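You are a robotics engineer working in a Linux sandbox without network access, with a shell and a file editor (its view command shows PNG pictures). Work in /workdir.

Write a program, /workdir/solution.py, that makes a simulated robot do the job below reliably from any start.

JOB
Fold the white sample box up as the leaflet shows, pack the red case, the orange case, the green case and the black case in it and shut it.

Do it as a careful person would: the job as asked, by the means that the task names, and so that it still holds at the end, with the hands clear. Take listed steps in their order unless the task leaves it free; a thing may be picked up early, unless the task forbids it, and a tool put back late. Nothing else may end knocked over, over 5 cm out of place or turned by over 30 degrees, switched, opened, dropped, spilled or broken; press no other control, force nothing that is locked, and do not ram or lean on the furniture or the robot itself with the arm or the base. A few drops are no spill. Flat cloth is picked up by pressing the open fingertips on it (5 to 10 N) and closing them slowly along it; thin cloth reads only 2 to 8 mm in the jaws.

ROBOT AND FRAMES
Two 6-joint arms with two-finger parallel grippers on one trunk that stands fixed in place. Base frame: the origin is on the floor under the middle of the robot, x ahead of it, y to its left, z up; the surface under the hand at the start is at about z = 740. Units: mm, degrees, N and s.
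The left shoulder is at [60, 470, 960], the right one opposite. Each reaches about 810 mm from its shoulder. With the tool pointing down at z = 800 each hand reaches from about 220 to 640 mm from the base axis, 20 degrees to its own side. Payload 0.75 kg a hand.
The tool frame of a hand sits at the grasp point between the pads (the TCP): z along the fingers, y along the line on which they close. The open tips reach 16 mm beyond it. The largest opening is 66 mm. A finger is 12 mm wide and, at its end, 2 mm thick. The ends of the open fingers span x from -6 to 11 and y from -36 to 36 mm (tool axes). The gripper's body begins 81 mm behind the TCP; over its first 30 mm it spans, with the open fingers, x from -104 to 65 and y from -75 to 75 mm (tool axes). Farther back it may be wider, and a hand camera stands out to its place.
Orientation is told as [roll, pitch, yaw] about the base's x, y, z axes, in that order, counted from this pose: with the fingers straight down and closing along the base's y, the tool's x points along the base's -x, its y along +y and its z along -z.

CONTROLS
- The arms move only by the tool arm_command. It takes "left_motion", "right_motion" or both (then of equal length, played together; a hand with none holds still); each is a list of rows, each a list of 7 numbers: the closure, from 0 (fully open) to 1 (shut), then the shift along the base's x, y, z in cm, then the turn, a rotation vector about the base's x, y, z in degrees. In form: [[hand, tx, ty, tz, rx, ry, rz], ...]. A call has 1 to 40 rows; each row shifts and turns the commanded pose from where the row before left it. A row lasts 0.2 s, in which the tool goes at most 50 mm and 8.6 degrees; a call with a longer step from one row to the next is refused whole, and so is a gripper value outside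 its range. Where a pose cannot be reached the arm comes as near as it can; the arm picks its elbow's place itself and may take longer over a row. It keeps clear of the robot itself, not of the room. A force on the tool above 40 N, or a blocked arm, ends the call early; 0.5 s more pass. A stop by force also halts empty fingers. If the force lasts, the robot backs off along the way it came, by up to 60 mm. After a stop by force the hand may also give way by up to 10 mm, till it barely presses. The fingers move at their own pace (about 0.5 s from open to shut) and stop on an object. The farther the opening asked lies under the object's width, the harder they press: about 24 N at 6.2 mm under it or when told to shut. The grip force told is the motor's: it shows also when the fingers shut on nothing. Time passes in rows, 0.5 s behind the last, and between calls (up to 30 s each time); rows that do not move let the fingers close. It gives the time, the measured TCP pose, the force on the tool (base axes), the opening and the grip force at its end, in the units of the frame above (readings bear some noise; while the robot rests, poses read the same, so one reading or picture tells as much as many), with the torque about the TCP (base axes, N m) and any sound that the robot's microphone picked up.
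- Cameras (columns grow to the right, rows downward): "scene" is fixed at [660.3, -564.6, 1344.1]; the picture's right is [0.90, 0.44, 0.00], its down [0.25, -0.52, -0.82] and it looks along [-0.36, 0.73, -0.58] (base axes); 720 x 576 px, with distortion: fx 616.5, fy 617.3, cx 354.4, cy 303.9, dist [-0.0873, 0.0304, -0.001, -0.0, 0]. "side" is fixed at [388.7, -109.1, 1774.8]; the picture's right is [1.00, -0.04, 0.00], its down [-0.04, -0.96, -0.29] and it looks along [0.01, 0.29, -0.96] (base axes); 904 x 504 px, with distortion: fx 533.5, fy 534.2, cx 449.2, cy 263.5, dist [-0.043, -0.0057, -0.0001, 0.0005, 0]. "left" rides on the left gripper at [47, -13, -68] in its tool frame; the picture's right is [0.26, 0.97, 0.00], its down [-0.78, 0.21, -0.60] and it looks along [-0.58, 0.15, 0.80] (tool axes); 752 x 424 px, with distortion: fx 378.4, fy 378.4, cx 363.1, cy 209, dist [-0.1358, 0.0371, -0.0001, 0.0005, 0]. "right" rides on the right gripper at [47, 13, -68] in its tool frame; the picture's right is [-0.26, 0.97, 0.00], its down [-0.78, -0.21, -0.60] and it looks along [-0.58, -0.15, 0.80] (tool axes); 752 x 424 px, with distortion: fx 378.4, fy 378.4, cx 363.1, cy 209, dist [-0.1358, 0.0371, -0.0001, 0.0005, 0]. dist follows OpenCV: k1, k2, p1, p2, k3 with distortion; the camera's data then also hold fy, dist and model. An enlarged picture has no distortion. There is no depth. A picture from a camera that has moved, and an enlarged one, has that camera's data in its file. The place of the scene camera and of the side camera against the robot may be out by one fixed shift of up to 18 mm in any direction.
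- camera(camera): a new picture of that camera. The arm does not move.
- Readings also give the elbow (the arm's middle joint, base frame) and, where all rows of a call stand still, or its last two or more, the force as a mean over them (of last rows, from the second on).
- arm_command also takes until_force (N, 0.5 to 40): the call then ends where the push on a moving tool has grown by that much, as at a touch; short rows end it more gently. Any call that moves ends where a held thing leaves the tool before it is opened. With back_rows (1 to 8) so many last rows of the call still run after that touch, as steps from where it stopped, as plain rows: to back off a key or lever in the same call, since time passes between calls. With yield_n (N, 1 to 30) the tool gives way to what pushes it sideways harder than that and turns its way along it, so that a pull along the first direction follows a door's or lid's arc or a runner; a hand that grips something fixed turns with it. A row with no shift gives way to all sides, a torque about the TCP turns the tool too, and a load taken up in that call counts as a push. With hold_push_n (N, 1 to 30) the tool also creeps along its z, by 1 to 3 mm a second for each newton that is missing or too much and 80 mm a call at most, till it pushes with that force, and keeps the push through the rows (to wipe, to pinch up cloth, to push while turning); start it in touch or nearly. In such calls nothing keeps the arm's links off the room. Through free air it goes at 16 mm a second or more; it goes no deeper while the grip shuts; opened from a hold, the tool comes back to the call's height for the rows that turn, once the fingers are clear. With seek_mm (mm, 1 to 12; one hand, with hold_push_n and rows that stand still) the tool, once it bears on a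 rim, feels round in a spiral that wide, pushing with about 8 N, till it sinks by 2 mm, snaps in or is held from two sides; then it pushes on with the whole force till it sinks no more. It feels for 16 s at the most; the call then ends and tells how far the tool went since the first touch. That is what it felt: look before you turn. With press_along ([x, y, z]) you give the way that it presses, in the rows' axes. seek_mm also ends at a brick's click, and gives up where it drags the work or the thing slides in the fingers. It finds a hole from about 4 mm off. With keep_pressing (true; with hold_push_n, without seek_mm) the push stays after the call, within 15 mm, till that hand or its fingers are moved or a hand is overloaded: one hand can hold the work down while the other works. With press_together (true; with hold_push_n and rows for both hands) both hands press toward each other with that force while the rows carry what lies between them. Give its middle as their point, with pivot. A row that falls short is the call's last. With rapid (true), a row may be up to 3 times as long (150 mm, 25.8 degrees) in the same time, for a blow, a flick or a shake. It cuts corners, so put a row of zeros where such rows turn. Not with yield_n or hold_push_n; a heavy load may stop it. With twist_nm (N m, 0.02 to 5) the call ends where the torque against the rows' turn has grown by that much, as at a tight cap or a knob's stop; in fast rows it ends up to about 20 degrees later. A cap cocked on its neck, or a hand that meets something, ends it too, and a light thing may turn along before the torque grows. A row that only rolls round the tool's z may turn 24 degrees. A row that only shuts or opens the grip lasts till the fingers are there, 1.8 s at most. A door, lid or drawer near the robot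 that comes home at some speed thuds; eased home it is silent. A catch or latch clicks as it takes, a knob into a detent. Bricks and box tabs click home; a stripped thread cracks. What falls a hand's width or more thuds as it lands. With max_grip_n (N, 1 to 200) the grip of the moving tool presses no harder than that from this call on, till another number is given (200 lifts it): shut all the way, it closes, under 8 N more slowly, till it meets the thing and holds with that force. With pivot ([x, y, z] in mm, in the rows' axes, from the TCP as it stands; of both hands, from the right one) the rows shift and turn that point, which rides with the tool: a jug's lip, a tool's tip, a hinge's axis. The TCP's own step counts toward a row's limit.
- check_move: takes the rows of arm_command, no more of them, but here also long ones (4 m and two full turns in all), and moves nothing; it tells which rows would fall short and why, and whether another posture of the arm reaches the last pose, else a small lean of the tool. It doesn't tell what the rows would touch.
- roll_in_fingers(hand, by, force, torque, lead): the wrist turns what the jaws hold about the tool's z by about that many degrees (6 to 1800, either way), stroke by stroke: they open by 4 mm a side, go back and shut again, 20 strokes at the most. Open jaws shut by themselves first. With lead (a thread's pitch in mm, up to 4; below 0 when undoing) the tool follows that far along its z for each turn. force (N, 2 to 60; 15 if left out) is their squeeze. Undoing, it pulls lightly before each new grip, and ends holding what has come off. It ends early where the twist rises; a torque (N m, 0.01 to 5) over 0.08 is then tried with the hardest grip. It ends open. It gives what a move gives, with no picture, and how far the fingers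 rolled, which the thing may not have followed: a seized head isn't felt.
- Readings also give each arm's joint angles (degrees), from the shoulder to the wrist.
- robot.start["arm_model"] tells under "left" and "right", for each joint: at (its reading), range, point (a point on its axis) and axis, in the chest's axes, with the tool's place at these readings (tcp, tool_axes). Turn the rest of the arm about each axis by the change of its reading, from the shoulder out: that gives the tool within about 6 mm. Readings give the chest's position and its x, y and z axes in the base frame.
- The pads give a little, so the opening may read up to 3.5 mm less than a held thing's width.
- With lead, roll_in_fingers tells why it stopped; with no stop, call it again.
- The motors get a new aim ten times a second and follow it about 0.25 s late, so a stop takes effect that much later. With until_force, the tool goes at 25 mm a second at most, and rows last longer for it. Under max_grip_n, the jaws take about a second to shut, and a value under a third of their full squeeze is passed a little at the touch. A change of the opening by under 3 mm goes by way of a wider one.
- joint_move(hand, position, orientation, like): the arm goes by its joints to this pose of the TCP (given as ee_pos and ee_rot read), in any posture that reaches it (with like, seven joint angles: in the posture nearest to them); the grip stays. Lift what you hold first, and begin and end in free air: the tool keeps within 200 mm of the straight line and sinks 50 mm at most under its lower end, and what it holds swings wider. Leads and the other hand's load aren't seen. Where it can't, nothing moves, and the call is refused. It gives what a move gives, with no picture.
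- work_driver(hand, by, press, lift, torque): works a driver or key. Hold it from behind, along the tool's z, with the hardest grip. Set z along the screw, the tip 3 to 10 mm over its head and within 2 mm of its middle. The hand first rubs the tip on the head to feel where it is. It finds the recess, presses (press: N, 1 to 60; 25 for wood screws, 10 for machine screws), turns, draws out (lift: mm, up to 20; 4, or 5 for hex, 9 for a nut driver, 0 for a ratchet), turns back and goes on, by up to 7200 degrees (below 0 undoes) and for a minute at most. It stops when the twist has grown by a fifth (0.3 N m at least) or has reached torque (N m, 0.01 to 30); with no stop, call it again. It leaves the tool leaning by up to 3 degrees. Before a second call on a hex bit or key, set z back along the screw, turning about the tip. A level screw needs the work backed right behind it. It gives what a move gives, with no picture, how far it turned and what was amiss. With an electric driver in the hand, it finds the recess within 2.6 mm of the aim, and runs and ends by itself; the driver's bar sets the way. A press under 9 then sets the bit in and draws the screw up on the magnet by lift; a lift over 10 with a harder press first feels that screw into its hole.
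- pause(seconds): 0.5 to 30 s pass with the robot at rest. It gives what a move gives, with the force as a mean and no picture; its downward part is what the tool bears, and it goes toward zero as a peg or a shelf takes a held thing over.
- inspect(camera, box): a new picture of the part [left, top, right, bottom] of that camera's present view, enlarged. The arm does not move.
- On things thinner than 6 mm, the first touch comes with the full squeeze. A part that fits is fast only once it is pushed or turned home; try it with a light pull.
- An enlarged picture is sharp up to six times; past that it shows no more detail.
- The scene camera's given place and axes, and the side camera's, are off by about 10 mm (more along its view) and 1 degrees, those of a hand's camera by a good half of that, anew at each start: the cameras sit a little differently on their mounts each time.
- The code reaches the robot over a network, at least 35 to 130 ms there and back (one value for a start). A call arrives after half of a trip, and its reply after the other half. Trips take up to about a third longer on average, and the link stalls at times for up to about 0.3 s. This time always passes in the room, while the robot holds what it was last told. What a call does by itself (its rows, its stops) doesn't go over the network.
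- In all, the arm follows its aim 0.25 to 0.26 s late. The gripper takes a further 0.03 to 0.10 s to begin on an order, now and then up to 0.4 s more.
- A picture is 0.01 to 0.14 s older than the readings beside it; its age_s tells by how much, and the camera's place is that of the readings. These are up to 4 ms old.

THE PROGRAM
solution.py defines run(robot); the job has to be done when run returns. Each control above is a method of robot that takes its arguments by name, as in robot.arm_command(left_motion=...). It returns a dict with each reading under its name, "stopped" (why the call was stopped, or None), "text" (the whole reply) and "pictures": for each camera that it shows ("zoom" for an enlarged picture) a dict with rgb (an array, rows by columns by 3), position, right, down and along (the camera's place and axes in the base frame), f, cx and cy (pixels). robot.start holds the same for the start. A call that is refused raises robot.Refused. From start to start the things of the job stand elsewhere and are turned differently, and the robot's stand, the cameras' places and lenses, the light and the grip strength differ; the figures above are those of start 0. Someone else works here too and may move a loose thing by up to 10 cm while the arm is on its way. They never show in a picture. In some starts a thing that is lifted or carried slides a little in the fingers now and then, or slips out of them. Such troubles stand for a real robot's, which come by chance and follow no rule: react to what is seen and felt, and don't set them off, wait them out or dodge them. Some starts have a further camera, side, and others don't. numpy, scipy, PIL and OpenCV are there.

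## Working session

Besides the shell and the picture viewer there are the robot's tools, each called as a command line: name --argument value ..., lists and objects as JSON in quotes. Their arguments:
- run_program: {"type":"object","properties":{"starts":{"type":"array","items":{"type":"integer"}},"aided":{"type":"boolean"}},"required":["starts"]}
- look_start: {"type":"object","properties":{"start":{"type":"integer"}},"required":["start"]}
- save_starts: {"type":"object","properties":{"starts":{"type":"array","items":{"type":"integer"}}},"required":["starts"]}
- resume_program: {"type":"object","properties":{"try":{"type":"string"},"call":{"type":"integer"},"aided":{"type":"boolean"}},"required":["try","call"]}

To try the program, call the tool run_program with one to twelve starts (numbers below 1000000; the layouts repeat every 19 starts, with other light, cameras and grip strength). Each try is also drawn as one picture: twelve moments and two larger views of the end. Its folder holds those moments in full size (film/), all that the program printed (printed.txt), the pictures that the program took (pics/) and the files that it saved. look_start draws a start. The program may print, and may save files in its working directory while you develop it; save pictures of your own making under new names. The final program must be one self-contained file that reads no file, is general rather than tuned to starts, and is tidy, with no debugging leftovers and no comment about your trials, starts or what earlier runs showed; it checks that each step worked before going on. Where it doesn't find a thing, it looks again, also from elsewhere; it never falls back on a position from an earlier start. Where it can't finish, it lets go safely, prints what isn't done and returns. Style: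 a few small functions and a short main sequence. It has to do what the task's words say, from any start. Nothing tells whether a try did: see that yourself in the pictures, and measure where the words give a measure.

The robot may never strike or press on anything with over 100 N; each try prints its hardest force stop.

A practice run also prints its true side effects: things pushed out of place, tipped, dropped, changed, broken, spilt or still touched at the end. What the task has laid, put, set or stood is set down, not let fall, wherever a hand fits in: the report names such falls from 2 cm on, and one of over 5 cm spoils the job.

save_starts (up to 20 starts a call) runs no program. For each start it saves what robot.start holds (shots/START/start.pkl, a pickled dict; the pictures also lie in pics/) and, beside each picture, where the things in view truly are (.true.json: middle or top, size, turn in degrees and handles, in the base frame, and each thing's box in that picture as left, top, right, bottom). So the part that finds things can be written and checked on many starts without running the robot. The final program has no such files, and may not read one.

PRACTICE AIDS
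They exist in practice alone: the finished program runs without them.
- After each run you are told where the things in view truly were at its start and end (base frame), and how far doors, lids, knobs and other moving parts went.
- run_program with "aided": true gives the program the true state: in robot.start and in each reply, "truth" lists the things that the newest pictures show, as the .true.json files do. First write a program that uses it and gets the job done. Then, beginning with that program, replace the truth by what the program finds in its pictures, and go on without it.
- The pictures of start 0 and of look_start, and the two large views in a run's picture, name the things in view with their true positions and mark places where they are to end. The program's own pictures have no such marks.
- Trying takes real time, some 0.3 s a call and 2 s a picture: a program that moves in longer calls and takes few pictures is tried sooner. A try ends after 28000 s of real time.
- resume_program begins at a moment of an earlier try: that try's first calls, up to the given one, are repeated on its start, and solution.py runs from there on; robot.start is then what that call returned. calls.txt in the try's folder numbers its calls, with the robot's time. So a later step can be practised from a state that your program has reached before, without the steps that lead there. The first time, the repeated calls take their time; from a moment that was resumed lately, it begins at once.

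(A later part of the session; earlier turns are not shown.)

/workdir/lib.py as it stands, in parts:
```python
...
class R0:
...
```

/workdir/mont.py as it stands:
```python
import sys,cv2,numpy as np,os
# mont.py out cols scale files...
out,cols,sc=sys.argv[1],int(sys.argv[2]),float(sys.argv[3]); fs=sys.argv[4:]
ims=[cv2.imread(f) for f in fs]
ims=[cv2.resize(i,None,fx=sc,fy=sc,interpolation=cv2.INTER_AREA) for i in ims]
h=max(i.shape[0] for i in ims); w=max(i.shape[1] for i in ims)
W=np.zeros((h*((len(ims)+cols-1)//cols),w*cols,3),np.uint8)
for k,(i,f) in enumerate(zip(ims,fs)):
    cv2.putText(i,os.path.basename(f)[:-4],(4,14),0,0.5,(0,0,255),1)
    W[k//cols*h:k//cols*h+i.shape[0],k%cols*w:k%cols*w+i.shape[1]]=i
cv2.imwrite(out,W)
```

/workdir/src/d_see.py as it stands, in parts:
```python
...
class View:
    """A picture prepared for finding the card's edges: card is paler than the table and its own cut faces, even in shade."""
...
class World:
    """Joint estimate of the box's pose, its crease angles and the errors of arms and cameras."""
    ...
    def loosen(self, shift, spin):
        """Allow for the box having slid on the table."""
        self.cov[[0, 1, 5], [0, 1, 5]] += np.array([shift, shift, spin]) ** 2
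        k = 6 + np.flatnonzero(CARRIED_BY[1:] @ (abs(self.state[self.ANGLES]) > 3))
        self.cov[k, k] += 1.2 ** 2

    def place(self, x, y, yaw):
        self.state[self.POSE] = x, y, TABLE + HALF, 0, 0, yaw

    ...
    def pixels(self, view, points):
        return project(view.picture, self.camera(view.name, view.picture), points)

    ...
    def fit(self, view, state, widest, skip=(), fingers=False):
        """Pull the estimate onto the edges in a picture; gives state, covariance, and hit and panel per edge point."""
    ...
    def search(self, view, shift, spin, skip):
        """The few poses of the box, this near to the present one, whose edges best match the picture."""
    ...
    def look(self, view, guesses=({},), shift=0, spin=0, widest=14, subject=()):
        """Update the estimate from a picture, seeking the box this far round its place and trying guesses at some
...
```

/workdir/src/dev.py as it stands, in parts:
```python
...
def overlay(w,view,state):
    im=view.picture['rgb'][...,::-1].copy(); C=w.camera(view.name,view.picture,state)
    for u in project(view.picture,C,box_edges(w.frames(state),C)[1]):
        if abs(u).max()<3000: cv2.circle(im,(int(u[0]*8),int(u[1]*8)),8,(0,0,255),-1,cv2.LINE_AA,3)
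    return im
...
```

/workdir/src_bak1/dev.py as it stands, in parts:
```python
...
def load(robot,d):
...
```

```bash
cd /workdir && cat src/g_pack.py src/h_lid.py
```

```text
# ---------------------------------------------------------------- packing
SLOTS = [(-34, 38), (34, 38), (-34, -14), (34, -14)]        # places on the box's bottom, clear of the lid's flap
SHORT_OF = frame(origin=(25, 0, -70))                       # from a hold to the pose for a close look
BACK_OUT = frame(origin=(0, 0, -45))
RELEASE = 53.                                               # opening that frees a case and fits between the walls


def hold_on_case(tilt, yaw):
    """Fingertip pose on a case's sides, in the case's frame."""
    ahead = turn(Z * yaw) @ X
    return hand_pose(ahead * 7 * np.tan(np.radians(tilt)) + Z * (3 + 5 * abs(sin(tilt))),
                     ahead * sin(tilt) - Z * cos(tilt), np.cross(Z, ahead))


HOLDS = [hold_on_case(tilt, yaw + skew) for tilt, skew in
         sorted(itertools.product(range(-40, 51, 5), (0, 12, -12, 24, -24)),
                key=lambda way: abs(way[0]) + 2.5 * abs(way[1]) + 40 * (way[0] < -10))
         for yaw in (0, 90, 180, 270)]


def obstacles(world, colour):
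    """Points on whatever of the box stands up, and on the other cases."""
    square = np.array([(1, 1), (1, -1), (-1, -1), (-1, 1)]) * CASE[0] / 2
    shapes = [(pose, corners) for pose, (*_, corners) in zip(world.frames(), PANELS.values())] + \
        [(shifted(case, Z * CASE[1]), square) for name, case in world.cases.items() if name != colour]
    points = np.concatenate([apply(pose, np.array(points_along([*corners, corners[0]], 7))[:, :3] * [1, 1, 0])
                             for pose, corners in shapes])
    return points[points[:, 2] > TABLE + 9]


def fits(arm, tip, width, points):
    """Whether the hand reaches this pose from above and keeps off these points."""
    above = [shifted(tip @ back, Z * 25) for back in (BACK_OUT, SHORT_OF)] if width == OPEN else [shifted(tip, Z * 70)]
    way = [tip, *above]
    if min(map(arm.slack, way)) < 1 or min(map(beam_gap, way)) < 5:
        return False
    x, y, z = apply(np.linalg.inv(tip), np.concatenate([points, points - Z * 20, points - Z * 40])).T
    outside = [z, x - np.interp(-z, [0, 60, 97], [5, 17, 65]), -x - np.interp(-z, [0, 60, 97], [5, 28, 104]),
               abs(y) - np.interp(-z, [0, 97], [width / 2 + 1, width / 2 + 46])]
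    return np.max(outside, 0).min() > 1.5


def nearer_first(world, case):
    return sorted(world.arms.values(), key=lambda arm: np.linalg.norm(case[:3, 3] - arm.shoulder))


def spots_for(world, colour, suits):
    """Poses on the free table that suit a case, those first that both the carrying hand and the left one reach well."""
    box, case = outline(world.corners()), world.cases[colour][:3, 3]
    others = case_places(world, colour)
    spots = [spot for spot in world.room if spot[0] > 320 and abs(spot[1]) < 170 and depth_in(box, spot) < -45
             and all(np.linalg.norm(spot - other) > 85 for other in others) and suits(spot)]
    carrier = nearer_first(world, world.cases[colour])[0]
    spots.sort(key=lambda spot: np.linalg.norm([max(np.linalg.norm(spot - arm.shoulder) - 600, 0) for arm in (world.left, carrier)]) +
               .1 * np.linalg.norm(spot - case))
    return [frame(turn(Z * heading(spot - world.left.shoulder)), spot) for spot in spots[:40]]


def carries(world, colour, places):
    """Ways of carrying a case to these places, the best first: a hand, its hold, and the case's pose there.
    Only the left hand reaches into the box, and nearly upright."""
    case, points = world.cases[colour], obstacles(world, colour)
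    arms = nearer_first(world, case)
    holds = {arm: list(itertools.islice((hold for hold in HOLDS if fits(arm, case @ hold, OPEN, points)), 40)) for arm in arms}
    for some, place in itertools.product((slice(6), slice(6, None)), places):
        ways = [(world.left, hold) for hold in holds[world.left][:14] if -hold[2, 2] > cos(27)] if in_box(world, place) else \
            [(arm, hold) for arm in arms for hold in holds[arm][some]]
        for arm, hold in ways:
            targets = [place @ frame(turn(Z * yaw)) for yaw in (0, 90, 180, 270)]
            targets.sort(key=lambda target: abs(arm.joints_for(target @ hold)[5]))
            yield from itertools.islice(((arm, hold, target) for target in targets if fits(arm, target @ hold, RELEASE, points)), 1)


def take(arm, world, colour, hold):
    """Look closely at a case from just short of it and grip it. Tells whether it is held."""
    case = world.cases[colour]
    arm.swing(case @ hold @ SHORT_OF, OPEN)
    found = cases_in(world, world.view(arm.side), case[:3, 3], 90, case[2, 3] + CASE[1])
    seen = next((pose for pose in found.values() if np.linalg.norm((pose - case)[:2, 3]) < 30), found.get(colour))
    log('close look', colour, None if seen is None else gap(case, seen))  #D
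    if seen is None:
        return False
    shift, spin = (seen - case)[:3, 3] * [1, 1, 0], wrap(4 * gap(case, seen)[5]) / 4
    case = frame(turn(Z * spin) @ case[:3, :3], case[:3, 3] + shift)
    if np.linalg.norm(shift) > 20 or abs(spin) > 12:
        world.cases[colour] = case
        return False
    arm.go(case @ hold @ frame(origin=-Z * 30), within=2)
    arm.follow([case @ hold], speed=60)
    arm.settle(case @ hold, 2, 1)
    log('  at', gap(case @ hold, arm.tip))  #D
    if np.linalg.norm(gap(case @ hold, arm.tip)[:3]) > 8:
        return False
    arm.follow([case @ hold], 52, free=False)
    arm.follow([case @ hold], 37, free=False)
    log('  grip', arm.width, arm.squeeze)  #D
    return holding(arm)


def holding(arm):
    return 41 < arm.width < 62 and arm.squeeze > 8


def put(arm, pose, aside):
    """Carry a case low over the walls, lower it a little aside of its place, and set it down there.
    Tells whether it stayed in the hand till then."""
    arm.swing(shifted(pose, aside + Z * 55), clear=TABLE + 66)
    if not holding(arm):
        return False
    arm.follow([shifted(pose, aside + Z * 22)])
    arm.settle(shifted(pose, aside + Z * 22), 1.5, 2)
    arm.follow([shifted(pose, step) for step in (aside + Z * 11, Z * 5, -Z)], speed=40, free=False)
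    log('  put', arm.width, arm.squeeze, gap(pose, arm.tip)[:3])  #D
    kept = holding(arm)
    arm.follow([shifted(pose, -Z)], max(RELEASE, arm.width + 6), free=False)
    arm.follow([shifted(pose, Z * 70)], free=False)
    return kept


def deliver(arm, pose, aside):
    """Set the held case down at a pose, or back where it was if the arm is stopped twice. Tells whether it got there."""
    origin = arm.tip
    with contextlib.suppress(Failed):
        arm.follow([origin @ BACK_OUT], free=False)
    for goal in (pose, pose, origin):
        with contextlib.suppress(Failed):
            return put(arm, goal, aside) and goal is pose


def in_box(world, case):
    return (abs(apply(np.linalg.inv(world.box()), case[:3, 3])[:2]) < (80, 62)).all()


def note_cases(world, view, *where):
    for colour, case in cases_in(world, view, *where).items():
        world.cases = {name: pose for name, pose in world.cases.items() if np.linalg.norm((pose - case)[:2, 3]) > 35}
        world.cases[colour] = shifted(case, Z * 2 * HALF * in_box(world, case))


def seek(world, colour):
    """Look for a case in and round the box, and then all over the table. If it is hidden, it is taken to be where
    it was last seen or set down."""
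    believed = world.cases.pop(colour, None)
    try:
        world.right.park()
        world.track(world.left)
        world.aim(world.left, world.state[:3], 260)
        note_cases(world, world.view('left'), world.state[:3], 240)
        views = outlooks(world)
        while colour not in world.cases and (view := next(views, None)):
            note_cases(world, view)
    finally:
        log('  sought', colour, {c: apply(np.linalg.inv(world.box()), p[:3, 3])[:2].round() for c, p in world.cases.items()})  #D
        if believed is not None:
            world.cases.setdefault(colour, believed)
    if colour not in world.cases:
        raise Failed(f'the {colour} case was not found')


def draw_in(arm, world, colour):
    """Pinch a case that lies too far off for a proper hold with the arm stretched out, and slide it nearer."""
    def at(back, z, width):
        outward = (world.cases[colour][:3, 3] - arm.shoulder) * [1, 1, 0]
        reach, ahead = min(np.linalg.norm(outward) + 8, 747) - back, unit(outward)
        tilt = np.interp(reach, [680, 750], [40, 54])
        return hand_pose(np.r_[arm.shoulder[:2], TABLE + z] + ahead * reach, ahead * sin(tilt) - Z * cos(tilt),
                         np.cross(Z, ahead)), width, 0 * Z

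    perform(arm, [(0, [at(50, 75, OPEN)])])
    note_cases(world, world.view(arm.side), world.cases[colour][:3, 3], 90)
    log('rake', colour, arm.side, world.cases[colour][:3, 3], np.linalg.norm((world.cases[colour][:3, 3] - arm.shoulder)[:2]))  #D
    arm.go(at(0, 32, OPEN)[0])
    perform(arm, [(40, [at(0, 11, OPEN), at(0, 11, 37), at(0, 11, 37), at(60, 11, 37), at(60, 11, OPEN)]), (90, [at(70, 60, OPEN)])])


def ready(world, arm):
    """Get the other arm out of an arm's way, and calibrate it unless that is done."""
    arm.partner.park()
    if arm not in world.calibrated:
        world.calibrate(arm)
    return arm


def move_case(world, colour, placed, places):
    """Carry a case until it is placed. After a miss, another way of carrying it is tried. A case that has slipped
    and fallen into place is taken again and set down, if a hand gets at it."""
    misses, fallen = 0, False
    for _ in range(9):
        if colour not in world.cases:
            seek(world, colour)
        case = world.cases[colour]
        ways = [] if placed(case) and not fallen else list(itertools.islice(carries(world, colour, places()), max(2 * misses - 1, 1)))
        if ways:
            arm, hold, target = ways[-1]
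            log('carry', colour, arm.side, case[:2, 3], 'tilt %.0f' % np.degrees(np.arccos(-hold[2, 2])), target[:2, 3])  #D
            taken = attempt(take, ready(world, arm), world, colour, hold)
            if taken and deliver(arm, target @ hold, -10 * world.box()[:3, 1] * in_box(world, target)):
                world.cases[colour], fallen = target, False
            else:
                arm.retreat()
                misses, fallen = misses + 1, (fallen or taken) and misses < 4
        elif placed(case):
            return
        elif np.linalg.norm(case[:3, 3] - nearer_first(world, case)[0].shoulder) > 700:
            attempt(draw_in, ready(world, nearer_first(world, case)[0]), world, colour)
        if not ways or world.cases[colour] is case or in_box(world, world.cases[colour]):
            seek(world, colour)
    raise Failed(f'the {colour} case could not be carried')


def make_room(world, goal):
    """Set aside the cases that lie in the box's way to a pose."""
    def jam(point):
        return max(crowding(advance(box, gap(box, goal) * share), point) for share in (.25, .5, .75, 1))

    box, crowding = world.box(), crowding_of(world)
    for colour in [colour for colour, case in world.cases.items() if jam(case[:3, 3]) > 10]:
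        with contextlib.suppress(Failed):
            move_case(world, colour, lambda case: jam(case[:3, 3]) <= 10, lambda: spots_for(
                world, colour, lambda spot: not jam(spot) and np.linalg.norm(spot - goal[:3, 3]) > 220))


def pack_case(world, colour):
    """Set a case on the freest place in the box, by way of the table if the left hand does not reach it."""
    def awkward(point):
        return np.linalg.norm(point - world.left.shoulder) + 3 * max(310 - point[0], 0)

    def places():
        slots = [world.box() @ frame(origin=(*slot, HALF)) for slot in SLOTS]
        slot = max(slots, key=lambda slot: min([50] + [np.linalg.norm(other - slot[:3, 3]) for other in case_places(world, colour)]))
        case = world.cases[colour][:3, 3]
        return [slot] + (spots_for(world, colour, lambda spot: awkward(spot) < awkward(case) - 25) or
                         spots_for(world, colour, lambda spot: np.linalg.norm(spot - case) > 40))

    move_case(world, colour, functools.partial(in_box, world), places)


# ---------------------------------------------------------------- the lid
LID_STATION = frame(turn(Z * 4), (436, 60, TABLE + HALF))       # both hands reach the box well here
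LID_WAY = [  # the leading fingertip's place behind and above the back crease, the hand's lean and its opening
    (175, 113, 42, 6), (169, 70, 45, 6), (134, 66, 47, 6), (107, 101, 50, 6), (58, 116, 48, 6), (27, 102, 48, 16),
    (8, 86, 48, 66), (-24, 80, 45, 66), (-39, 74, 39, 66),
    (-48.4, 64.8, 32, 60), (-50.1, 60.5, 30, 60), (-52.2, 52.5, 26, 60), (-53, 45.1, 23, 60.5)]
RAISED = [{'back': back, 'lid': lid, 'flap': 57} for lid in (0, 15, 35, 52) for back in range(0, 91, 3)]
AJAR = [{'back': 85, 'lid': lid, 'flap': flap} for flap in (57, 87) for lid in range(57, 97, 3)]
ABOVE_LID = TABLE + 200
OVER_LID = [(x, -62, 62) for x in range(-70, 83, 4)] + [(83, y, 62) for y in range(-62, 101, 4)]


def lid_frame(box, back, lid):
    angles = [{'back': back, 'lid': lid}.get(name, 0) for name in NAMES[1:]]
    return panel_frames(box, angles)[NAMES.index('lid')]


def anchor_path(box):
    """Shut fingers come down on a packed case, so that the tray cannot tip."""
    return [(box @ hand_pose((38, -9, z), (.18, .58, -1), Y), 0, -push * Z) for z, push in ((95, 0), (34, 0), (18, 0), (19, 12))]


def lift_path(box):
    """Poses of a hand that holds a wing and raises the lid by it."""
    grip = hand_pose((-82.5, 185, 14), (0, -sin(47), -cos(47)), X)
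    return [lid_frame(box, .92 * angle, .08 * angle) @ grip for angle in np.linspace(0, 81, 10)]


def lift_lid(arm, world):
    """While the other hand holds the tray down, pinch a wing and bend the back wall up."""
    helper, anchor, path = arm.partner, anchor_path(world.box()), lift_path(world.box())
    arm.park()
    perform(helper, [(0, anchor[:1]), (100, anchor[1:2])])
    helper.settle(anchor[1][0], 2, 1)
    perform(helper, [(50, anchor[2:])])
    where(W, helper, 'anchor')  #D
    arm.swing(shifted(path[0], Z * 50), 40)
    arm.go(path[0], speed=80, within=2)
    arm.follow(path[:1], 0, free=False)
    arm.follow(path[1:], speed=70, free=False)
    SNAP(arm, 'lift')  #D
    arm.wait(10)
    arm.follow(path[:4:-1], speed=90, free=False)
    arm.follow(path[5:6], 36, free=False)
    arm.follow([path[5] @ frame(origin=-Z * 80)], free=False)
    perform(helper, [(60, anchor[2:0:-1]), (100, anchor[:1])])
    SNAP(arm, 'rest')  #D


def shut_path(arm, box):
    """One fingertip gets behind the raised lid and leads it over and down; the other ends up backing the back wall."""
    def at(stance, y, z, lean, width):
        return jaws(flat_hinge(box, 'back') @ frame(origin=X * -12), stance, INNER, y, z, -lean, width)

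    return max(([at(stance, *way) for way in LID_WAY] for stance in (1, -1)), key=lambda path: arm.ease([p[0] for p in path]))


def shut(arm, world):
    """The left hand brings the lid down while the right one holds the box and then tucks the flap in."""
    helper, first = arm.partner, 3 * (world.angle('back') + world.angle('lid') > 80)
    arm.park()
    tuck, lid = approach(helper, world, 'tuck'), shut_path(arm, world.box())
    perform(helper, [(80, tuck[:1])])
    arm.swing(*lid[first][:2])
    perform(arm, [(90, lid[first + 1:7])])
    SNAP(arm, 'o5')  #D
    perform(arm, [(60, lid[7:10])])
    arm.settle(lid[9][0], 1.5, 2)
    SNAP(arm, 'over')  #D
    if arm.tip[2, 3] > lid[9][0][2, 3] + 6:
        raise Failed('the lid is caught on its way down')
    perform(helper, [(100, tuck[1:4])])
    helper.settle(tuck[3][0], 2, 2)
    SNAP(helper, 't5')  #D
    perform(helper, [(30, tuck[4:6])])
    for push, lower in zip(tuck[6:9], lid[9:12]):
        perform(helper, [(30, [push])])
        helper.settle(push[0], 2, 2)
        perform(arm, [(30, [lower])])
        arm.settle(lower[0], 1.5, 1)
        SNAP(helper, 't')  #D
    perform(helper, [(60, tuck[9:])])
    SNAP(arm, 'tucked')  #D
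    home, width, _ = lid[-1]
    perform(arm, [(25, [lid[-1], (shifted(home, -Z * 2), width, -12 * Z)])])
    SNAP(arm, 'home')  #D
    arm.wait(12)
    perform(arm, [(25, [lid[-1], (shifted(home, Z * 8 + home[:3, 2] * -6), OPEN, 0 * Z)]),
                  (100, [(home @ frame(origin=-Z * 150), OPEN, 0 * Z)])])
    SNAP(arm, 'up')  #D


def is_shut(world):
    """Whether nothing of the lid is seen to stand above the box, and no case is seen in it."""
    return world.card_at(world.left, OVER_LID, 330, .6) < .25 and not any(
        cases_in(world, world.view(name), world.state[:3], 100) for name in ('left', *world.misses))


def close_lid(world):
    """Raise the lid and shut it, until it is seen to stay shut."""
    left, right = world.left, world.right
    for count in range(5):
        raised = world.angle('back') >= (25 if count < 2 else 18)
        bring(world, left, LID_STATION, *((15, 45) if raised else (5, 12)))
        left.clear = right.clear = ABOVE_LID
        attempt(shut if raised else lift_lid, left, world)
        right.retreat()
        right.park()
        if raised and is_shut(world):
            SNAP(left, 'end')  #D
            return
        world.expect('back', 40, 5)
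        world.track(left, RAISED + AJAR * int(raised))
    raise Failed('the lid does not stay shut')


def move_to_lid_station(world):
    world.cases, world.station = {}, LID_STATION
    world.right.park()
    bring(world, world.left, world.station)


# ---------------------------------------------------------------- the job
def sides_in_turn(world):
    """The side walls, first the one that the hand gets at with less turning of the box."""
    return sorted(('side+', 'side-'), key=lambda name: -handiest(world.left, functools.partial(rolling, name), world.station)[0])


def steps(world):
    """The job's steps in their order: what each does, its function and its details."""
    yield 'find the box and the cases', survey
    yield from ((f'raise the wall {name}', fold, name) for name in sides_in_turn(world))
    yield from ((f'fold in the {name}', fold_ear, name) for name in ('front ear+', 'back ear+', 'back ear-', 'front ear-'))
    yield 'break the crease of the inner wall', fold, 'rim'
    yield from ((f'square the wall {name}', square_side, name) for name in ('side+', 'side-'))
    yield 'lock the front wall', lock_front
    yield from ((f'pack the {colour} case', pack_case, colour) for colour in COLOURS)
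    yield 'bring the box to where the lid is shut', move_to_lid_station
    yield from ((f'raise the lid\'s {name}', fold, name) for name in ('wing+', 'wing-', 'flap'))
    yield 'shut the lid', close_lid


def clear_hands(world):
    for arm in world.arms.values():
        with contextlib.suppress(Failed, world.robot.Refused):
            arm.retreat()
            arm.park()


def achieve(world, step, *details):
    """Do a step, beginning it anew twice if it fails. Gives what went wrong, if it never worked."""
    for count in range(3):
        try:
            if count and world.station is not None:
                world.track(world.left, shift=60, spin=25)
            return step(world, *details)
        except (Failed, world.robot.Refused) as failure:
            log('STEP FAILED', failure)  #D
            trouble = str(failure)
            clear_hands(world)
    return trouble


def run(robot):
    world = World(Listener(robot))
    WORLD(world)  #D
    for purpose, *step in steps(world):
        trouble = achieve(world, *step)
        if trouble:
            print(f'Not done: could not {purpose} ({trouble}), so the later steps are left undone too.')
            return
    clear_hands(world)
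    print('The box is folded, packed and shut.')
```

```bash
cd /workdir && cat src/dev.py exp.py lib.py; ls shots | head -100 | tr '\n' ' '; cat t38.py
```

```text
# ---- development harness
import pickle, sys, time, os, traceback
np.set_printoptions(precision=1, suppress=True, linewidth=220)
TRUE={'right side':'side+','left side':'side-','right front ear':'front ear+','left front ear':'front ear-','right back ear':'back ear+','left back ear':'back ear-','front wall':'front','wall top':'rim','inner wall':'inner','back wall':'back','lid':'lid','right lid wing':'wing+','left lid wing':'wing-','lid flap':'flap'}
SHORT=dict(zip(NAMES,'B s+ s- fe+ fe- be+ be- F rim in bk lid w+ w- flap'.split()))
class Rob:
    def __init__(s,r): s.r=r; s.n=0; s.start=r.start; s.Refused=r.Refused; s.last=r.start; s.truth=r.start.get('truth'); s.clock=0; s.trace=[]
    def __getattr__(s,k):
        def f(**kw):
            s.n+=1; r=getattr(s.r,k)(**kw); s.last=r; s.clock=r.get('clock',s.clock)
            if r.get('pictures'): s.truth=r.get('truth')
            if k!='arm_command' and 'heard' in r['text']: log('   !! heard in',k,re.findall('heard.*',r['text']))
            if r.get('stopped') and 'force' in r['stopped']: log('   stopforce',r['left_contact_force'],r['right_contact_force'],r['left_joint angles'],r['left_gripper_width'],r['left_gripper_force'])
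            if k=='arm_command':
                extra=[' '.join(l for l in r['text'].split('chest axes')[-1].split('\n')[1:] if not l.startswith('stops so far'))]
                if extra and extra[0].strip(): log('   !!',extra[0].strip()[:300])
            return r
        return f
RB=None; LOG=None
def log(*a):
    if LOG: print('[%d %.0fs]'%(RB.n,RB.clock),*a,file=LOG,flush=True)
    else: print(*a)
def truth_angles():
    return {TRUE[t['name'][17:]]:t['now'] for t in RB.truth or [] if t['name'][17:] in TRUE}
def truth_box():
    for t in RB.truth or []:
        if t['name']=='white sample box': return t
def tstr():
    b=truth_box(); a=truth_angles()
    return ('T(%d %d %d y%d t%d) '%(*b['centre'],b['yaw'],b['tilt']) if b else '')+' '.join('%s=%.0f'%(SHORT[k],a[k]) for k in NAMES if k in a and abs(a[k])>.7)
def overlay(w,view,state):
    im=view.picture['rgb'][...,::-1].copy(); C=w.camera(view.name,view.picture,state)
    for u in project(view.picture,C,box_edges(w.frames(state),C)[1]):
        if abs(u).max()<3000: cv2.circle(im,(int(u[0]*8),int(u[1]*8)),8,(0,0,255),-1,cv2.LINE_AA,3)
    return im
def DEBUG(w,view,state,share):
    global LASTLOOK
    LASTLOOK=view,state,share
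    if RB is None: return
    t=truth_angles(); bad=' '.join('%s~%.0f'%(SHORT[k],state[slot(k)]) for k in t if abs(state[slot(k)]-t[k])>5)
    log('look',view.name,'%.2f'%share,'E(%.0f %.0f y%.0f)'%tuple(state[[0,1,5]]),bad,'|',tstr())
    os.makedirs('dbg',exist_ok=True); cv2.imwrite('dbg/%03d_%s.jpg'%(RB.n,view.name),overlay(w,view,state))
    os.makedirs('raw',exist_ok=True); cv2.imwrite('raw/%03d_%s.jpg'%(view.n,view.name),view.picture['rgb'][...,::-1],[cv2.IMWRITE_JPEG_QUALITY,97,cv2.IMWRITE_JPEG_SAMPLING_FACTOR,cv2.IMWRITE_JPEG_SAMPLING_FACTOR_444])
    REC[-1].update(out=state.copy(),share=share,truth=t,box=truth_box()); pickle.dump(REC[-1],open('looks.pkl','ab'))
REC=[]
def RECORD(w,view,guesses,shift,spin,widest):
    if RB is not None: REC[:]=[dict(n=view.n,state=w.state.copy(),cov=w.cov.astype('f4'),name=view.name,pic={k:v for k,v in view.picture.items() if k!='rgb'},guesses=guesses,shift=shift,spin=spin,widest=widest)]
def STRIP(view,pixels,hues):
    if RB is None: return
    log('strip',np.percentile(warmth(hues),[0,10,50,90,100])*100 if len(hues) else None,'table %.0f'%(100*warmth(W.table_hue)),len(hues),tstr())
    im=view.picture['rgb'][...,::-1].copy()
    for u in pixels: cv2.circle(im,(int(u[0]),int(u[1])),1,(0,0,255),-1)
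    os.makedirs('dbg',exist_ok=True); cv2.imwrite('dbg/%03d_strip.jpg'%RB.n,im)
_vi=View.__init__
def vi(s,*a): _vi(s,*a); s.n=RB.n if RB else 0
View.__init__=vi
def where(w,a,tag=''):
    B=np.linalg.inv(w.box()); log(tag,'tip',apply(B,a.tip[:3,3]),'err',B[:3,:3]@gap(a.true_tool(a.goal)@TIP,a.tip)[:3],'f',a.force.round(),'w',a.width,a.squeeze)
def snap(w,tag='',centre=(0,-40,30),r=110):
    v=w.view('scene',apply(w.box(),[centre]),r); os.makedirs('dbg',exist_ok=True); cv2.imwrite('dbg/%03d_z%s.jpg'%(RB.n,tag),v.picture['rgb'][...,::-1]); T=list(RB.truth or [])
    if 'side' in w.misses:
        v=w.view('side',apply(w.box(),[centre]),r); cv2.imwrite('dbg/%03d_y%s.jpg'%(RB.n,tag),v.picture['rgb'][...,::-1]); RB.truth=T+list(RB.truth or [])
    log('snap',tag,tstr())
def variant():
    m=re.search(r'start(\d+)',os.getcwd()); return int(m[1])//19 if m else 0
def PAINTS(f):
    global LASTP
    LASTP=f
def WORLD(w):
    global W
    W=w
def SNAP(a,tag):
    where(W,a,tag); lid=not(tag[0] in 'pr'); snap(W,tag,(0,50,50) if lid else (0,-50,30),170 if lid else 110)
_track=World.track
def log_track(w,arm,guesses=({},),shift=27,spin=12):
    _track(w,arm,guesses,shift,spin); CHEAT(w)
World.track=log_track
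if 'run' in globals(): job=run
def run(robot):
    global RB,LOG
    RB=Rob(robot); LOG=open('log.txt','w')
    try: job(RB); log('END')
    except Exception: log("ERR "+" ".join(traceback.format_exc().split("\n")[-7:])[-500:])
def PLAY(arm,speed,points,tag,cuts):
    i=0
    for j in [c for c in cuts if c<len(points)]+[len(points)]:
        perform(arm,[(speed,points[i:j])]); i=j; SNAP(arm,'%s%d'%(tag,j))
def CHEAT(w):
    t=truth_angles(); b=truth_box(); bad=['%s~%.0f'%(SHORT[k],w.angle(k)) for k in t if abs(t[k]-w.angle(k))>(10 if k not in('rim','inner') and 'ear' not in k else 20)]
    if bad or b and np.linalg.norm(b['centre'][:2]-w.state[:2])>22: log('MISEST',bad,w.state[:2],tstr())
def startno():
    m=re.search(r'start(\d+)',os.getcwd()); return int(m[1]) if m else 0
def achieve(world, step, *details):
    for count in range(1 if step is close_lid else 2):
        try:
            if count and world.station is not None:
                world.track(world.left, shift=60, spin=25)
            return step(world, *details)
        except (Failed, world.robot.Refused) as failure:
            log('STEP FAILED', failure)
            trouble = str(failure)
            clear_hands(world)
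    return trouble
_ga=Rob.__getattr__
def _cap(s,k):
    if s.n>1080: raise KeyboardInterrupt
    return _ga(s,k)
Rob.__getattr__=_cap
_run=run
def run(robot):
    try: _run(robot)
    except KeyboardInterrupt: log('CAP')
import sys,os,pickle,numpy as np,cv2,glob
src=''.join(open(f).read() for f in sorted(glob.glob('/workdir/src/[a-k]_*.py'))+['/workdir/src/dev.py'])
exec(compile(src,'src','exec'))
class R0:
    def __init__(s,n): s.start=pickle.load(open('/workdir/shots/%d/start.pkl'%n,'rb'))
def world(n=18,x=410,y=215,yaw=35,**ang):
    w=World(R0(n)); w.place(x,y,yaw,1,1); return w
def qs(a,path):
    Q=np.array([a.joints_for(p[0]) for st in path for p in st[1]]); return Q.min(0),Q.max(0)
0 1 10 11 12 13 14 15 16 17 18 2 3 4 5 6 7 75 76 77 78 79 8 80 81 82 83 84 85 86 87 88 89 9 90 91 92 93 94 from t28 import *
import time
def job(d):
    R=recs(d); w=setup(d); o=[]
    for r in R:
        g=r['guesses'][0]
        if len(g)==1 and 'ear' in list(g)[0]:
            k=list(g)[0]; p=PANELS[k][0]; t0=time.time(); ok,s,sh=replay(w,r,guesses=angles_of(k)); t=r['truth']
            if k in t:
                f=lambda s:max(abs(s[slot(x)]-t[x]) for x in (k,p) if x in t)
                o.append((d[-3:],r['n'],r['name'],r['share']>SURE,f(r['out']),ok,f(s),time.time()-t0))
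    return o
from multiprocessing import Pool
O=sum(Pool(2).map(job,sorted(glob.glob('runs/075*')),1),[])
print(len(O),'old ok',sum(o[3] for o in O),'bad',sum(o[3] and o[4]>6 for o in O),'new ok',sum(o[5] for o in O),'bad',sum(o[5] and o[6]>6 for o in O),np.mean([o[7] for o in O]))
for o in O:
    if o[5] and o[6]>6: print(o[:3],o[3],round(o[4]),round(o[6]))
```

save_starts --starts '[151,152,153,154,155,156,157,158,159,160,161,162,163,164,165,166,167,168,169,170]'

```text
shots/151: start.pkl, pics/000_scene.true.json, pics/000_right.true.json, pics/000_left.true.json, pics/000_side.true.json
shots/152: start.pkl, pics/000_scene.true.json, pics/000_right.true.json, pics/000_left.true.json, pics/000_side.true.json
shots/153: start.pkl, pics/000_scene.true.json, pics/000_right.true.json, pics/000_left.true.json, pics/000_side.true.json
shots/154: start.pkl, pics/000_scene.true.json, pics/000_right.true.json, pics/000_left.true.json, pics/000_side.true.json
shots/155: start.pkl, pics/000_scene.true.json, pics/000_right.true.json, pics/000_left.true.json, pics/000_side.true.json
shots/156: start.pkl, pics/000_scene.true.json, pics/000_right.true.json, pics/000_left.true.json, pics/000_side.true.json
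shots/157: start.pkl, pics/000_scene.true.json, pics/000_right.true.json, pics/000_left.true.json, pics/000_side.true.json
shots/158: start.pkl, pics/000_scene.true.json, pics/000_right.true.json, pics/000_left.true.json, pics/000_side.true.json
shots/159: start.pkl, pics/000_scene.true.json, pics/000_right.true.json, pics/000_left.true.json, pics/000_side.true.json
shots/160: start.pkl, pics/000_scene.true.json, pics/000_right.true.json, pics/000_left.true.json, pics/000_side.true.json
shots/161: start.pkl, pics/000_scene.true.json, pics/000_right.true.json, pics/000_left.true.json, pics/000_side.true.json
shots/162: start.pkl, pics/000_scene.true.json, pics/000_right.true.json, pics/000_left.true.json, pics/000_side.true.json
shots/163: start.pkl, pics/000_scene.true.json, pics/000_right.true.json, pics/000_left.true.json, pics/000_side.true.json
shots/164: start.pkl, pics/000_scene.true.json, pics/000_right.true.json, pics/000_left.true.json, pics/000_side.true.json
shots/165: start.pkl, pics/000_scene.true.json, pics/000_right.true.json, pics/000_left.true.json, pics/000_side.true.json
shots/166: start.pkl, pics/000_scene.true.json, pics/000_right.true.json, pics/000_left.true.json, pics/000_side.true.json
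shots/167: start.pkl, pics/000_scene.true.json, pics/000_right.true.json, pics/000_left.true.json, pics/000_side.true.json
shots/168: start.pkl, pics/000_scene.true.json, pics/000_right.true.json, pics/000_left.true.json, pics/000_side.true.json
shots/169: start.pkl, pics/000_scene.true.json, pics/000_right.true.json, pics/000_left.true.json, pics/000_side.true.json
shots/170: start.pkl, pics/000_scene.true.json, pics/000_right.true.json, pics/000_left.true.json, pics/000_side.true.json
```

```bash
cd /workdir && cat t28.py; grep -m8 look runs/081_start151/log.txt | cut -c1-150; grep -m12 look runs/077_start151/log.txt | cut -c1-150; for d in runs/07[567]_*; do echo $d $(grep -m1 look $d/log.txt | cut -c1-100); done
```

```text
# replay of recorded looks: python3 t28.py srcdir tag runs...
import sys,os,pickle,glob,json,numpy as np,cv2
SRC=os.environ.get('SRC','src')
exec(compile(''.join(open(f).read() for f in sorted(glob.glob('/workdir/%s/[a-k]_*.py'%SRC))+['/workdir/src/dev.py']),'src','exec'))
cv2.setNumThreads(1)
class R0:
    def __init__(s,n): s.start=pickle.load(open('/workdir/shots/%d/start.pkl'%n,'rb'))
def recs(d):
    f=open(d+'/looks.pkl','rb'); out=[]
    while 1:
        try: out.append(pickle.load(f))
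        except EOFError: break
    for r in out:
        r['file']=next((f for f in (d+'/dbg/%03d_%s.png'%(r['n'],r['name']),d+'/raw/%03d_%s.jpg'%(r['n'],r['name']),d+'/dbg/%03d_%s.jpg'%(r['n'],r['name'])) if os.path.exists(f)),None)
    return out
def setup(d):
    w=World(R0(0))
    for side,arm in w.arms.items(): pass
    return w
def viewof(r):
    im=cv2.imread(r['file'])
    if '/dbg/' in r['file']:
        f=im.astype('f4'); red=f[...,2]-f[...,1]; red=red-cv2.morphologyEx(red,cv2.MORPH_OPEN,disc(9))
        im=cv2.inpaint(im,cv2.dilate((red>70).astype('u1'),disc(3)),2,cv2.INPAINT_NS)
    return View(r['name'],dict(r['pic'],rgb=im[...,::-1].copy()))
def stage(r):
    t=r['truth']; s=r['state']
    if s[slot('back')]>15 or t.get('back',0)>15 or t.get('lid',0)>15 or 'back' in r['guesses'][0]: return 'lid'
    if s[slot('front')]>80: return 'flap' if 'flap' in r['guesses'][0] or s[slot('flap')]>10 else 'wing' if s[slot('wing+')]>10 or 'wing+' in r['guesses'][0] else 'locked'
    if 'front' in r['guesses'][0] or s[slot('front')]>20: return 'front'
    return 'ear' if any('ear' in k and 'side+' not in r['guesses'][0] and 'side-' not in r['guesses'][0] for k in r['guesses'][0]) else 'early'
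def replay(w,r,view=None,guesses=None):
    w.state[:]=r['state']; w.cov=r['cov'].astype(float)
    ok=w.look(view or viewof(r),guesses or r['guesses'],r['shift'],r['spin'],r['widest']); return ok,LASTLOOK[1],LASTLOOK[2]
def job(d):
    R=recs(d); w=setup(d); out=[]
    off=np.median([r['out'][:2]-r['box']['centre'][:2] for r in R if r['box'] and r['share']>.7][10:],0)
    for k,r in enumerate(R):
        st=stage(r)
        if st not in STAGES or not r['file'] or not r['box'] or (k%STAGES[st]): continue
        ok,s,sh=replay(w,r)
        e=np.linalg.norm(s[:2]-off-r['box']['centre'][:2]); ae={k:s[slot(k)]-v for k,v in r['truth'].items() if k in r['guesses'][0] and k not in('rim','inner')}
        out.append(dict(d=d[5:],n=r['n'],name=r['name'],stage=st,ok=ok,share=sh,e=e,ae=max(map(abs,ae.values()),default=0),yaw=abs(wrap(s[5]-r['box']['yaw'])),shift=r['shift'],k=k))
    return out
if __name__=='__main__':
    from multiprocessing import Pool
    STAGES=eval(os.environ.get('ST',"dict(lid=1,flap=1,wing=1,locked=1)"))
    D=sorted(sum((glob.glob('runs/%s*'%a) for a in sys.argv[2:]),[])); D=[d for d in D if os.path.exists(d+'/looks.pkl')]
    O=sum(Pool(2).map(job,D,1),[]); pickle.dump(O,open('v/r_%s.pkl'%sys.argv[1],'wb'))
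    for st in STAGES:
        for nm in('scene','side','left','right'):
            o=[x for x in O if x['stage']==st and x['name']==nm]
            if o: g=[x for x in o if x['ok']]; print('%-7s%-6s n=%3d ok=%3d badpos=%2d badang=%2d e50=%.1f share=%.2f'%(st,nm,len(o),len(g),sum(x['e']>6 for x in g),sum(x['ae']>9 for x in g),np.median([x['e'] for x in g] or [0]),np.median([x['share'] for x in o])))
[0 0s] look scene 0.13 E(155 -30 y-133)  | T(404 214 741 y31 t0) 
[0 0s] look scene 0.14 E(271 -167 y41)  | T(404 214 741 y31 t0) 
[0 0s] look side 0.93 E(408 224 y31)  | T(404 214 741 y31 t0) 
[5 11s] look left 0.89 E(406 219 y29)  | T(404 214 741 y31 t0) 
[7 14s] look left 0.91 E(409 222 y32)  | T(404 214 741 y31 t0) 
[9 19s] look left 0.86 E(409 221 y32)  | T(404 214 741 y31 t0) 
[11 22s] look left 0.84 E(409 221 y32)  | T(404 214 741 y31 t0) 
[14 32s] look left 0.89 E(410 221 y33)  | T(404 214 741 y31 t0) 
[0 0s] look scene 0.13 E(155 -30 y-133)  | T(404 214 741 y31 t0) 
[0 0s] look scene 0.14 E(271 -167 y41)  | T(404 214 741 y31 t0) 
[0 0s] look side 0.93 E(408 224 y31)  | T(404 214 741 y31 t0) 
[5 12s] look left 0.89 E(406 220 y29)  | T(404 214 741 y31 t0) 
[7 14s] look left 0.89 E(409 222 y32)  | T(404 214 741 y31 t0) 
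[9 19s] look left 0.87 E(409 221 y32)  | T(404 214 741 y31 t0) 
[11 22s] look left 0.83 E(409 221 y32)  | T(404 214 741 y31 t0) 
[14 33s] look left 0.87 E(410 221 y33)  | T(404 214 741 y31 t0) 
[18 44s] look scene 0.19 E(418 199 y33)  | T(404 214 741 y31 t0) 
[18 44s] look side 0.93 E(408 222 y31)  | T(404 214 741 y31 t0) 
[26 62s] look scene 0.13 E(424 208 y26) s-~36 be-~-9 | T(405 216 741 y30 t0) s-=15
[27 62s] look side 0.93 E(409 223 y30)  | T(405 216 741 y30 t0) s-=15
runs/075_start101 [0 0s] look scene 0.93 E(407 17 y-4) | T(390 14 741 y-5 t0)
runs/075_start110 [0 0s] look scene 0.91 E(455 71 y148) | T(459 81 741 y148 t0)
runs/075_start76 [0 0s] look scene 0.90 E(366 282 y34) | T(357 299 741 y34 t0)
runs/075_start77 [0 0s] look scene 0.89 E(383 90 y-11) | T(389 82 741 y-12 t0)
runs/075_start92 [0 0s] look scene 0.92 E(432 242 y78) | T(431 242 741 y79 t0)
runs/075_start94 [0 0s] look scene 0.92 E(400 200 y31) | T(404 214 741 y31 t0)
runs/075_start97 [0 0s] look scene 0.91 E(403 204 y58) | T(395 187 741 y58 t0)
runs/075_start98 [0 0s] look scene 0.92 E(328 180 y60) | T(343 183 741 y60 t0)
runs/076_start118 [0 0s] look scene 0.92 E(347 109 y35) | T(361 115 741 y35 t0)
runs/076_start119 [0 0s] look scene 0.89 E(323 285 y59) | T(326 283 741 y58 t0)
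runs/076_start121 [0 0s] look scene 0.92 E(398 145 y61) | T(393 132 741 y61 t0)
runs/076_start122 [0 0s] look scene 0.90 E(342 226 y83) | T(315 221 741 y84 t0)
runs/076_start123 [0 0s] look scene 0.91 E(344 257 y37) | T(348 253 741 y37 t0)
runs/076_start124 [0 0s] look scene 0.92 E(377 206 y41) | T(362 224 741 y41 t0)
runs/076_start125 [0 0s] look scene 0.91 E(315 122 y27) | T(317 136 741 y26 t0)
runs/076_start126 [0 0s] look scene 0.91 E(396 242 y84) | T(378 245 741 y84 t0)
runs/076_start127 [0 0s] look scene 0.93 E(444 64 y-3) | T(433 68 741 y-3 t0)
runs/076_start128 [0 0s] look scene 0.92 E(398 56 y-23) | T(424 57 741 y-22 t0)
runs/076_start129 [0 0s] look scene 0.88 E(459 73 y148) | T(459 81 741 y148 t0)
runs/076_start131 [0 0s] look scene 0.93 E(466 84 y171) | T(448 89 741 y171 t0)
runs/077_start118 [0 0s] look scene 0.92 E(347 109 y35) | T(361 115 741 y35 t0)
runs/077_start129 [0 0s] look scene 0.88 E(459 73 y148) | T(459 81 741 y148 t0)
runs/077_start133 [0 0s] look scene 0.93 E(344 292 y34) | T(357 299 741 y34 t0)
runs/077_start134 [0 0s] look scene 0.91 E(354 86 y-11) | T(389 82 741 y-12 t0)
runs/077_start135 [0 0s] look scene 0.92 E(393 181 y59) | T(395 187 741 y58 t0)
runs/077_start136 [0 0s] look scene 0.91 E(336 195 y59) | T(343 183 741 y60 t0)
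runs/077_start138 [0 0s] look scene 0.91 E(323 290 y58) | T(326 283 741 y58 t0)
runs/077_start144 [0 0s] look scene 0.90 E(305 139 y27) | T(317 136 741 y26 t0)
runs/077_start147 [0 0s] look scene 0.93 E(420 37 y-23) | T(424 57 741 y-22 t0)
runs/077_start149 [0 0s] look scene 0.90 E(413 231 y79) | T(431 242 741 y79 t0)
runs/077_start150 [0 0s] look scene 0.93 E(458 89 y170) | T(448 89 741 y171 t0)
runs/077_start151 [0 0s] look scene 0.13 E(155 -30 y-133) | T(404 214 741 y31 t0)
```

```bash
cd /workdir && export OMP_NUM_THREADS=1 OPENBLAS_NUM_THREADS=1; cat > t50.py <<'E'
from lib import *
import json,time
from multiprocessing import Pool
cv2.setNumThreads(1)
def job(n):
    out=[]
    for name in ('scene','side'):
        w=World(R0(n))
        if name not in w.misses: continue
        v=View(name,w.robot.start['pictures'][name]); T=json.load(open('shots/%d/pics/000_%s.true.json'%(n,name)))
        T=T if isinstance(T,list) else T['things']
        b=[t for t in T if t['name']=='white sample box'][0]
        for y in (150,-150):
            w.place(430,y,0); ok=w.look(v,shift=260,spin=180)
            if ok: break
        rgb=v.picture['rgb']; px=w.pixels(v,np.array([b['centre']],float))[0].astype(int)
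        out.append('%s %s %.2f %s card %s tab %s'%(name,ok,LASTLOOK_()[2],(w.state[:2]-b['centre'][:2]).round(),rgb[px[1],px[0]],np.median(rgb[px[1]-90:px[1]+90,px[0]-140:px[0]+140].reshape(-1,3),0).astype(int)))
    return n,out
import lib
def LASTLOOK_(): return lib.LASTLOOK
N=sorted(int(x) for x in os.listdir('shots')) if len(sys.argv)<2 else list(map(int,sys.argv[1:]))
for n,o in Pool(2).map(job,N,1):
    if n>150 or any('False' in x for x in o): print(n,*o,sep=' | ')
E
time timeout 500 python3 t50.py
```

```text
151 | scene False 0.14 [  26. -364.] card [60 53 45] tab [164 129  91] | side True 0.93 [ 4. 10.] card [255 255 249] tab [199 189 179]
152 | scene True 0.92 [-21.  -2.] card [227 220 210] tab [152 118  99] | side True 0.91 [ -7. -13.] card [227 217 204] tab [146 111  76]
153 | scene True 0.93 [9. 6.] card [253 239 233] tab [201 154 116] | side True 0.80 [ 4. -4.] card [41 40 43] tab [169 133 105]
154 | scene True 0.92 [ -9. -13.] card [245 232 217] tab [212 199 186] | side True 0.93 [-4. -6.] card [214 204 190] tab [135 101  68]
155 | scene True 0.91 [ 2. -1.] card [212 203 191] tab [124  96  68] | side True 0.86 [6. 6.] card [232 223 211] tab [115  89  62]
156 | scene True 0.92 [-12.  16.] card [214 202 187] tab [161 131 114] | side True 0.91 [-5.  9.] card [211 198 186] tab [143 105  72]
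157 | scene False 0.16 [ 104. -433.] card [243 215 198] tab [148 105  72] | side True 0.91 [  3. -16.] card [222 212 201] tab [142 108  75]
158 | scene True 0.93 [-11.  18.] card [220 204 181] tab [160 121 107] | side True 0.79 [-1.  9.] card [219 205 186] tab [166 123  84]
159 | scene True 0.92 [-4.  2.] card [226 213 208] tab [180 165 159] | side True 0.92 [  4. -16.] card [234 223 220] tab [202 191 189]
160 | scene True 0.84 [ 5. -3.] card [229 222 217] tab [134 107  78] | side True 0.74 [-19.  -9.] card [219 212 206] tab [142 112  85]
161 | scene True 0.90 [29. 13.] card [228 214 202] tab [119  89  65] | side True 0.91 [12. -5.] card [208 208 200] tab [188 189 180]
162 | scene True 0.87 [ -1. -18.] card [236 224 215] tab [156 117  83] | side True 0.92 [-10. -12.] card [218 197 180] tab [133  92  60]
163 | scene True 0.91 [-7. 16.] card [237 230 218] tab [151 121  87] | side True 0.92 [ 3. 14.] card [239 234 223] tab [167 148 137]
164 | scene True 0.91 [-11. -22.] card [239 230 232] tab [152 118  93] | side True 0.83 [ -3. -17.] card [88 81 85] tab [204 193 194]
165 | scene True 0.92 [13.  7.] card [241 241 221] tab [213 209 188] | side True 0.78 [ 6. 11.] card [73 66 52] tab [187 144  95]
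166 | scene True 0.93 [ 7. -9.] card [200 207 208] tab [194 200 201] | side True 0.75 [ -2. -10.] card [182 173 165] tab [133 102  74]
167 | scene True 0.82 [11. -3.] card [189 178 169] tab [173 161 150] | side True 0.85 [ 3. -6.] card [73 67 63] tab [153 116  84]
168 | scene True 0.92 [-9.  6.] card [200 191 179] tab [174 165 152] | side True 0.91 [ 5. -1.] card [219 208 189] tab [135 101  66]
169 | scene True 0.93 [11. -7.] card [201 188 175] tab [204 190 177] | side True 0.91 [ 12. -10.] card [194 180 170] tab [147 110  83]
170 | scene True 0.92 [-21. -17.] card [250 238 228] tab [208 195 180] | side True 0.93 [-10.  -2.] card [250 238 226] tab [217 205 193]
real	1m41.572s
user	2m40.067s
sys	0m37.538s
```

View /workdir/shots/151/pics/000_scene.png

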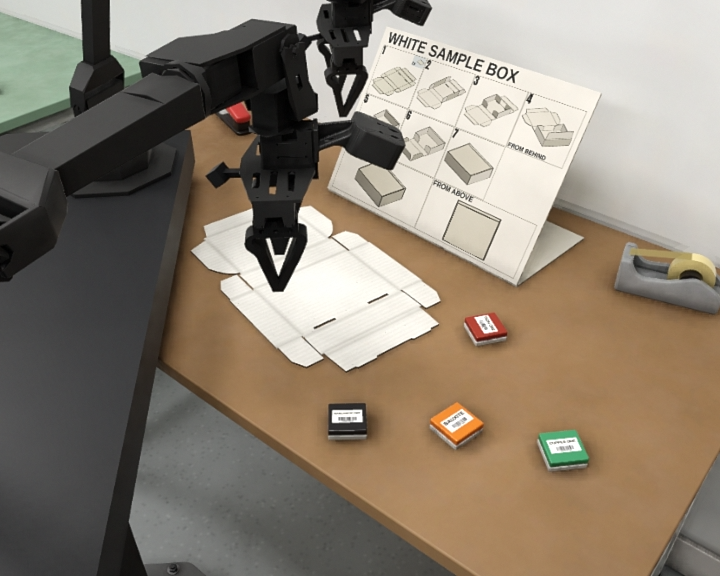

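```bash
cd /workdir && export OMP_NUM_THREADS=1 OPENBLAS_NUM_THREADS=1; cat > t51.py <<'E'
from lib import *
import json,lib
for n in (151,157):
    name='scene'; w=World(R0(n)); v=View(name,w.robot.start['pictures'][name]); T=json.load(open('shots/%d/pics/000_%s.true.json'%(n,name)))
    T=T if isinstance(T,list) else T['things']
    print({k:np.round(x,3) for k,x in v.picture.items() if k in('position','f','fy','cx','cy','dist','along')})
    for t in T:
        if 'case' in t['name'] or t['name']=='white sample box':
            c=t.get('centre'); bb=t.get('box') or t.get('bbox'); print(t['name'],c,bb,w.pixels(v,np.array([c],float)))
    b=[t for t in T if t['name']=='white sample box'][0]
    w.place(430,150,0); w.loosen(130,90); S=w.search(v,260,180,{}); print([s[[0,1,5]] for s in S],b['centre'],b['yaw'])
    w=World(R0(n)); w.place(*b['centre'][:2],b['yaw']); cv2.imwrite('v/o%d.png'%n,overlay(w,v,w.state))
    w.loosen(50,10);S=w.search(v,100,10,{}); print([s[[0,1,5]] for s in S])
    for s in S:
        st,cov,h,o=w.fit(v,s,45); print(h.mean(),st[[0,1,5]],st[54:60])
E
timeout 200 python3 t51.py; python3 mont.py v/m.png 2 1 v/o151.png v/o157.png
```

```text
{'position': array([ 365.5, -662.1, 1418.2]), 'along': array([ 0.1,  0.8, -0.6]), 'f': np.float64(730.5), 'cx': np.float64(354.4), 'cy': np.float64(303.9), 'fy': np.float64(731.4), 'dist': array([-0.1,  0. , -0. , -0. ,  0. ])}
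white sample box [404.0, 214.0, 741.0] [254, 250, 401, 338] [[328.5 321.8]]
case [617.0, 96.0, 748.0] [464, 313, 507, 347] [[484.8 360.8]]
case [542.0, -77.0, 748.0] [430, 402, 484, 450] [[456.8 457.5]]
case [657.0, -128.0, 748.0] [536, 430, 590, 472] [[561.6 482.9]]
case [413.0, -58.0, 748.0] [328, 403, 367, 440] [[349.3 453.2]]
[array([ 170.,  -70., -130.])] [404.0, 214.0, 741.0] 31.0
[array([404., 279.,  31.])]
0.9174603174603174 [398.6 219.2  31.3] [ 0.3 10.5 20.5 -1.8 -0.2  0.4]
{'position': array([ 638.9, -707.7, 1045.8]), 'along': array([-0.3,  0.9, -0.2]), 'f': np.float64(715.1), 'cx': np.float64(354.4), 'cy': np.float64(303.9), 'fy': np.float64(716.0), 'dist': array([-0.1,  0. , -0. , -0. ,  0. ])}
white sample box [326.0, 283.0, 741.0] [330, 299, 480, 341] [[383.9 327.1]]
case [464.0, 71.0, 748.0] [440, 357, 496, 389] [[440.8 380.3]]
case [562.0, 18.0, 748.0] [527, 383, 575, 418] [[518.7 407.6]]
case [601.0, -193.0, 748.0] [529, 484, 617, 544] [[532.8 512.3]]
case [363.0, 31.0, 748.0] [347, 360, 394, 389] [[348.7 381.3]]
[array([ 185. , -100. , -132.5])] [326.0, 283.0, 741.0] 58.0
[array([346., 323.,  58.])]
0.8333333333333334 [355.4 263.9  57.4] [-1.2  7.   9.7 -0.7 -0.4  0.9]
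```

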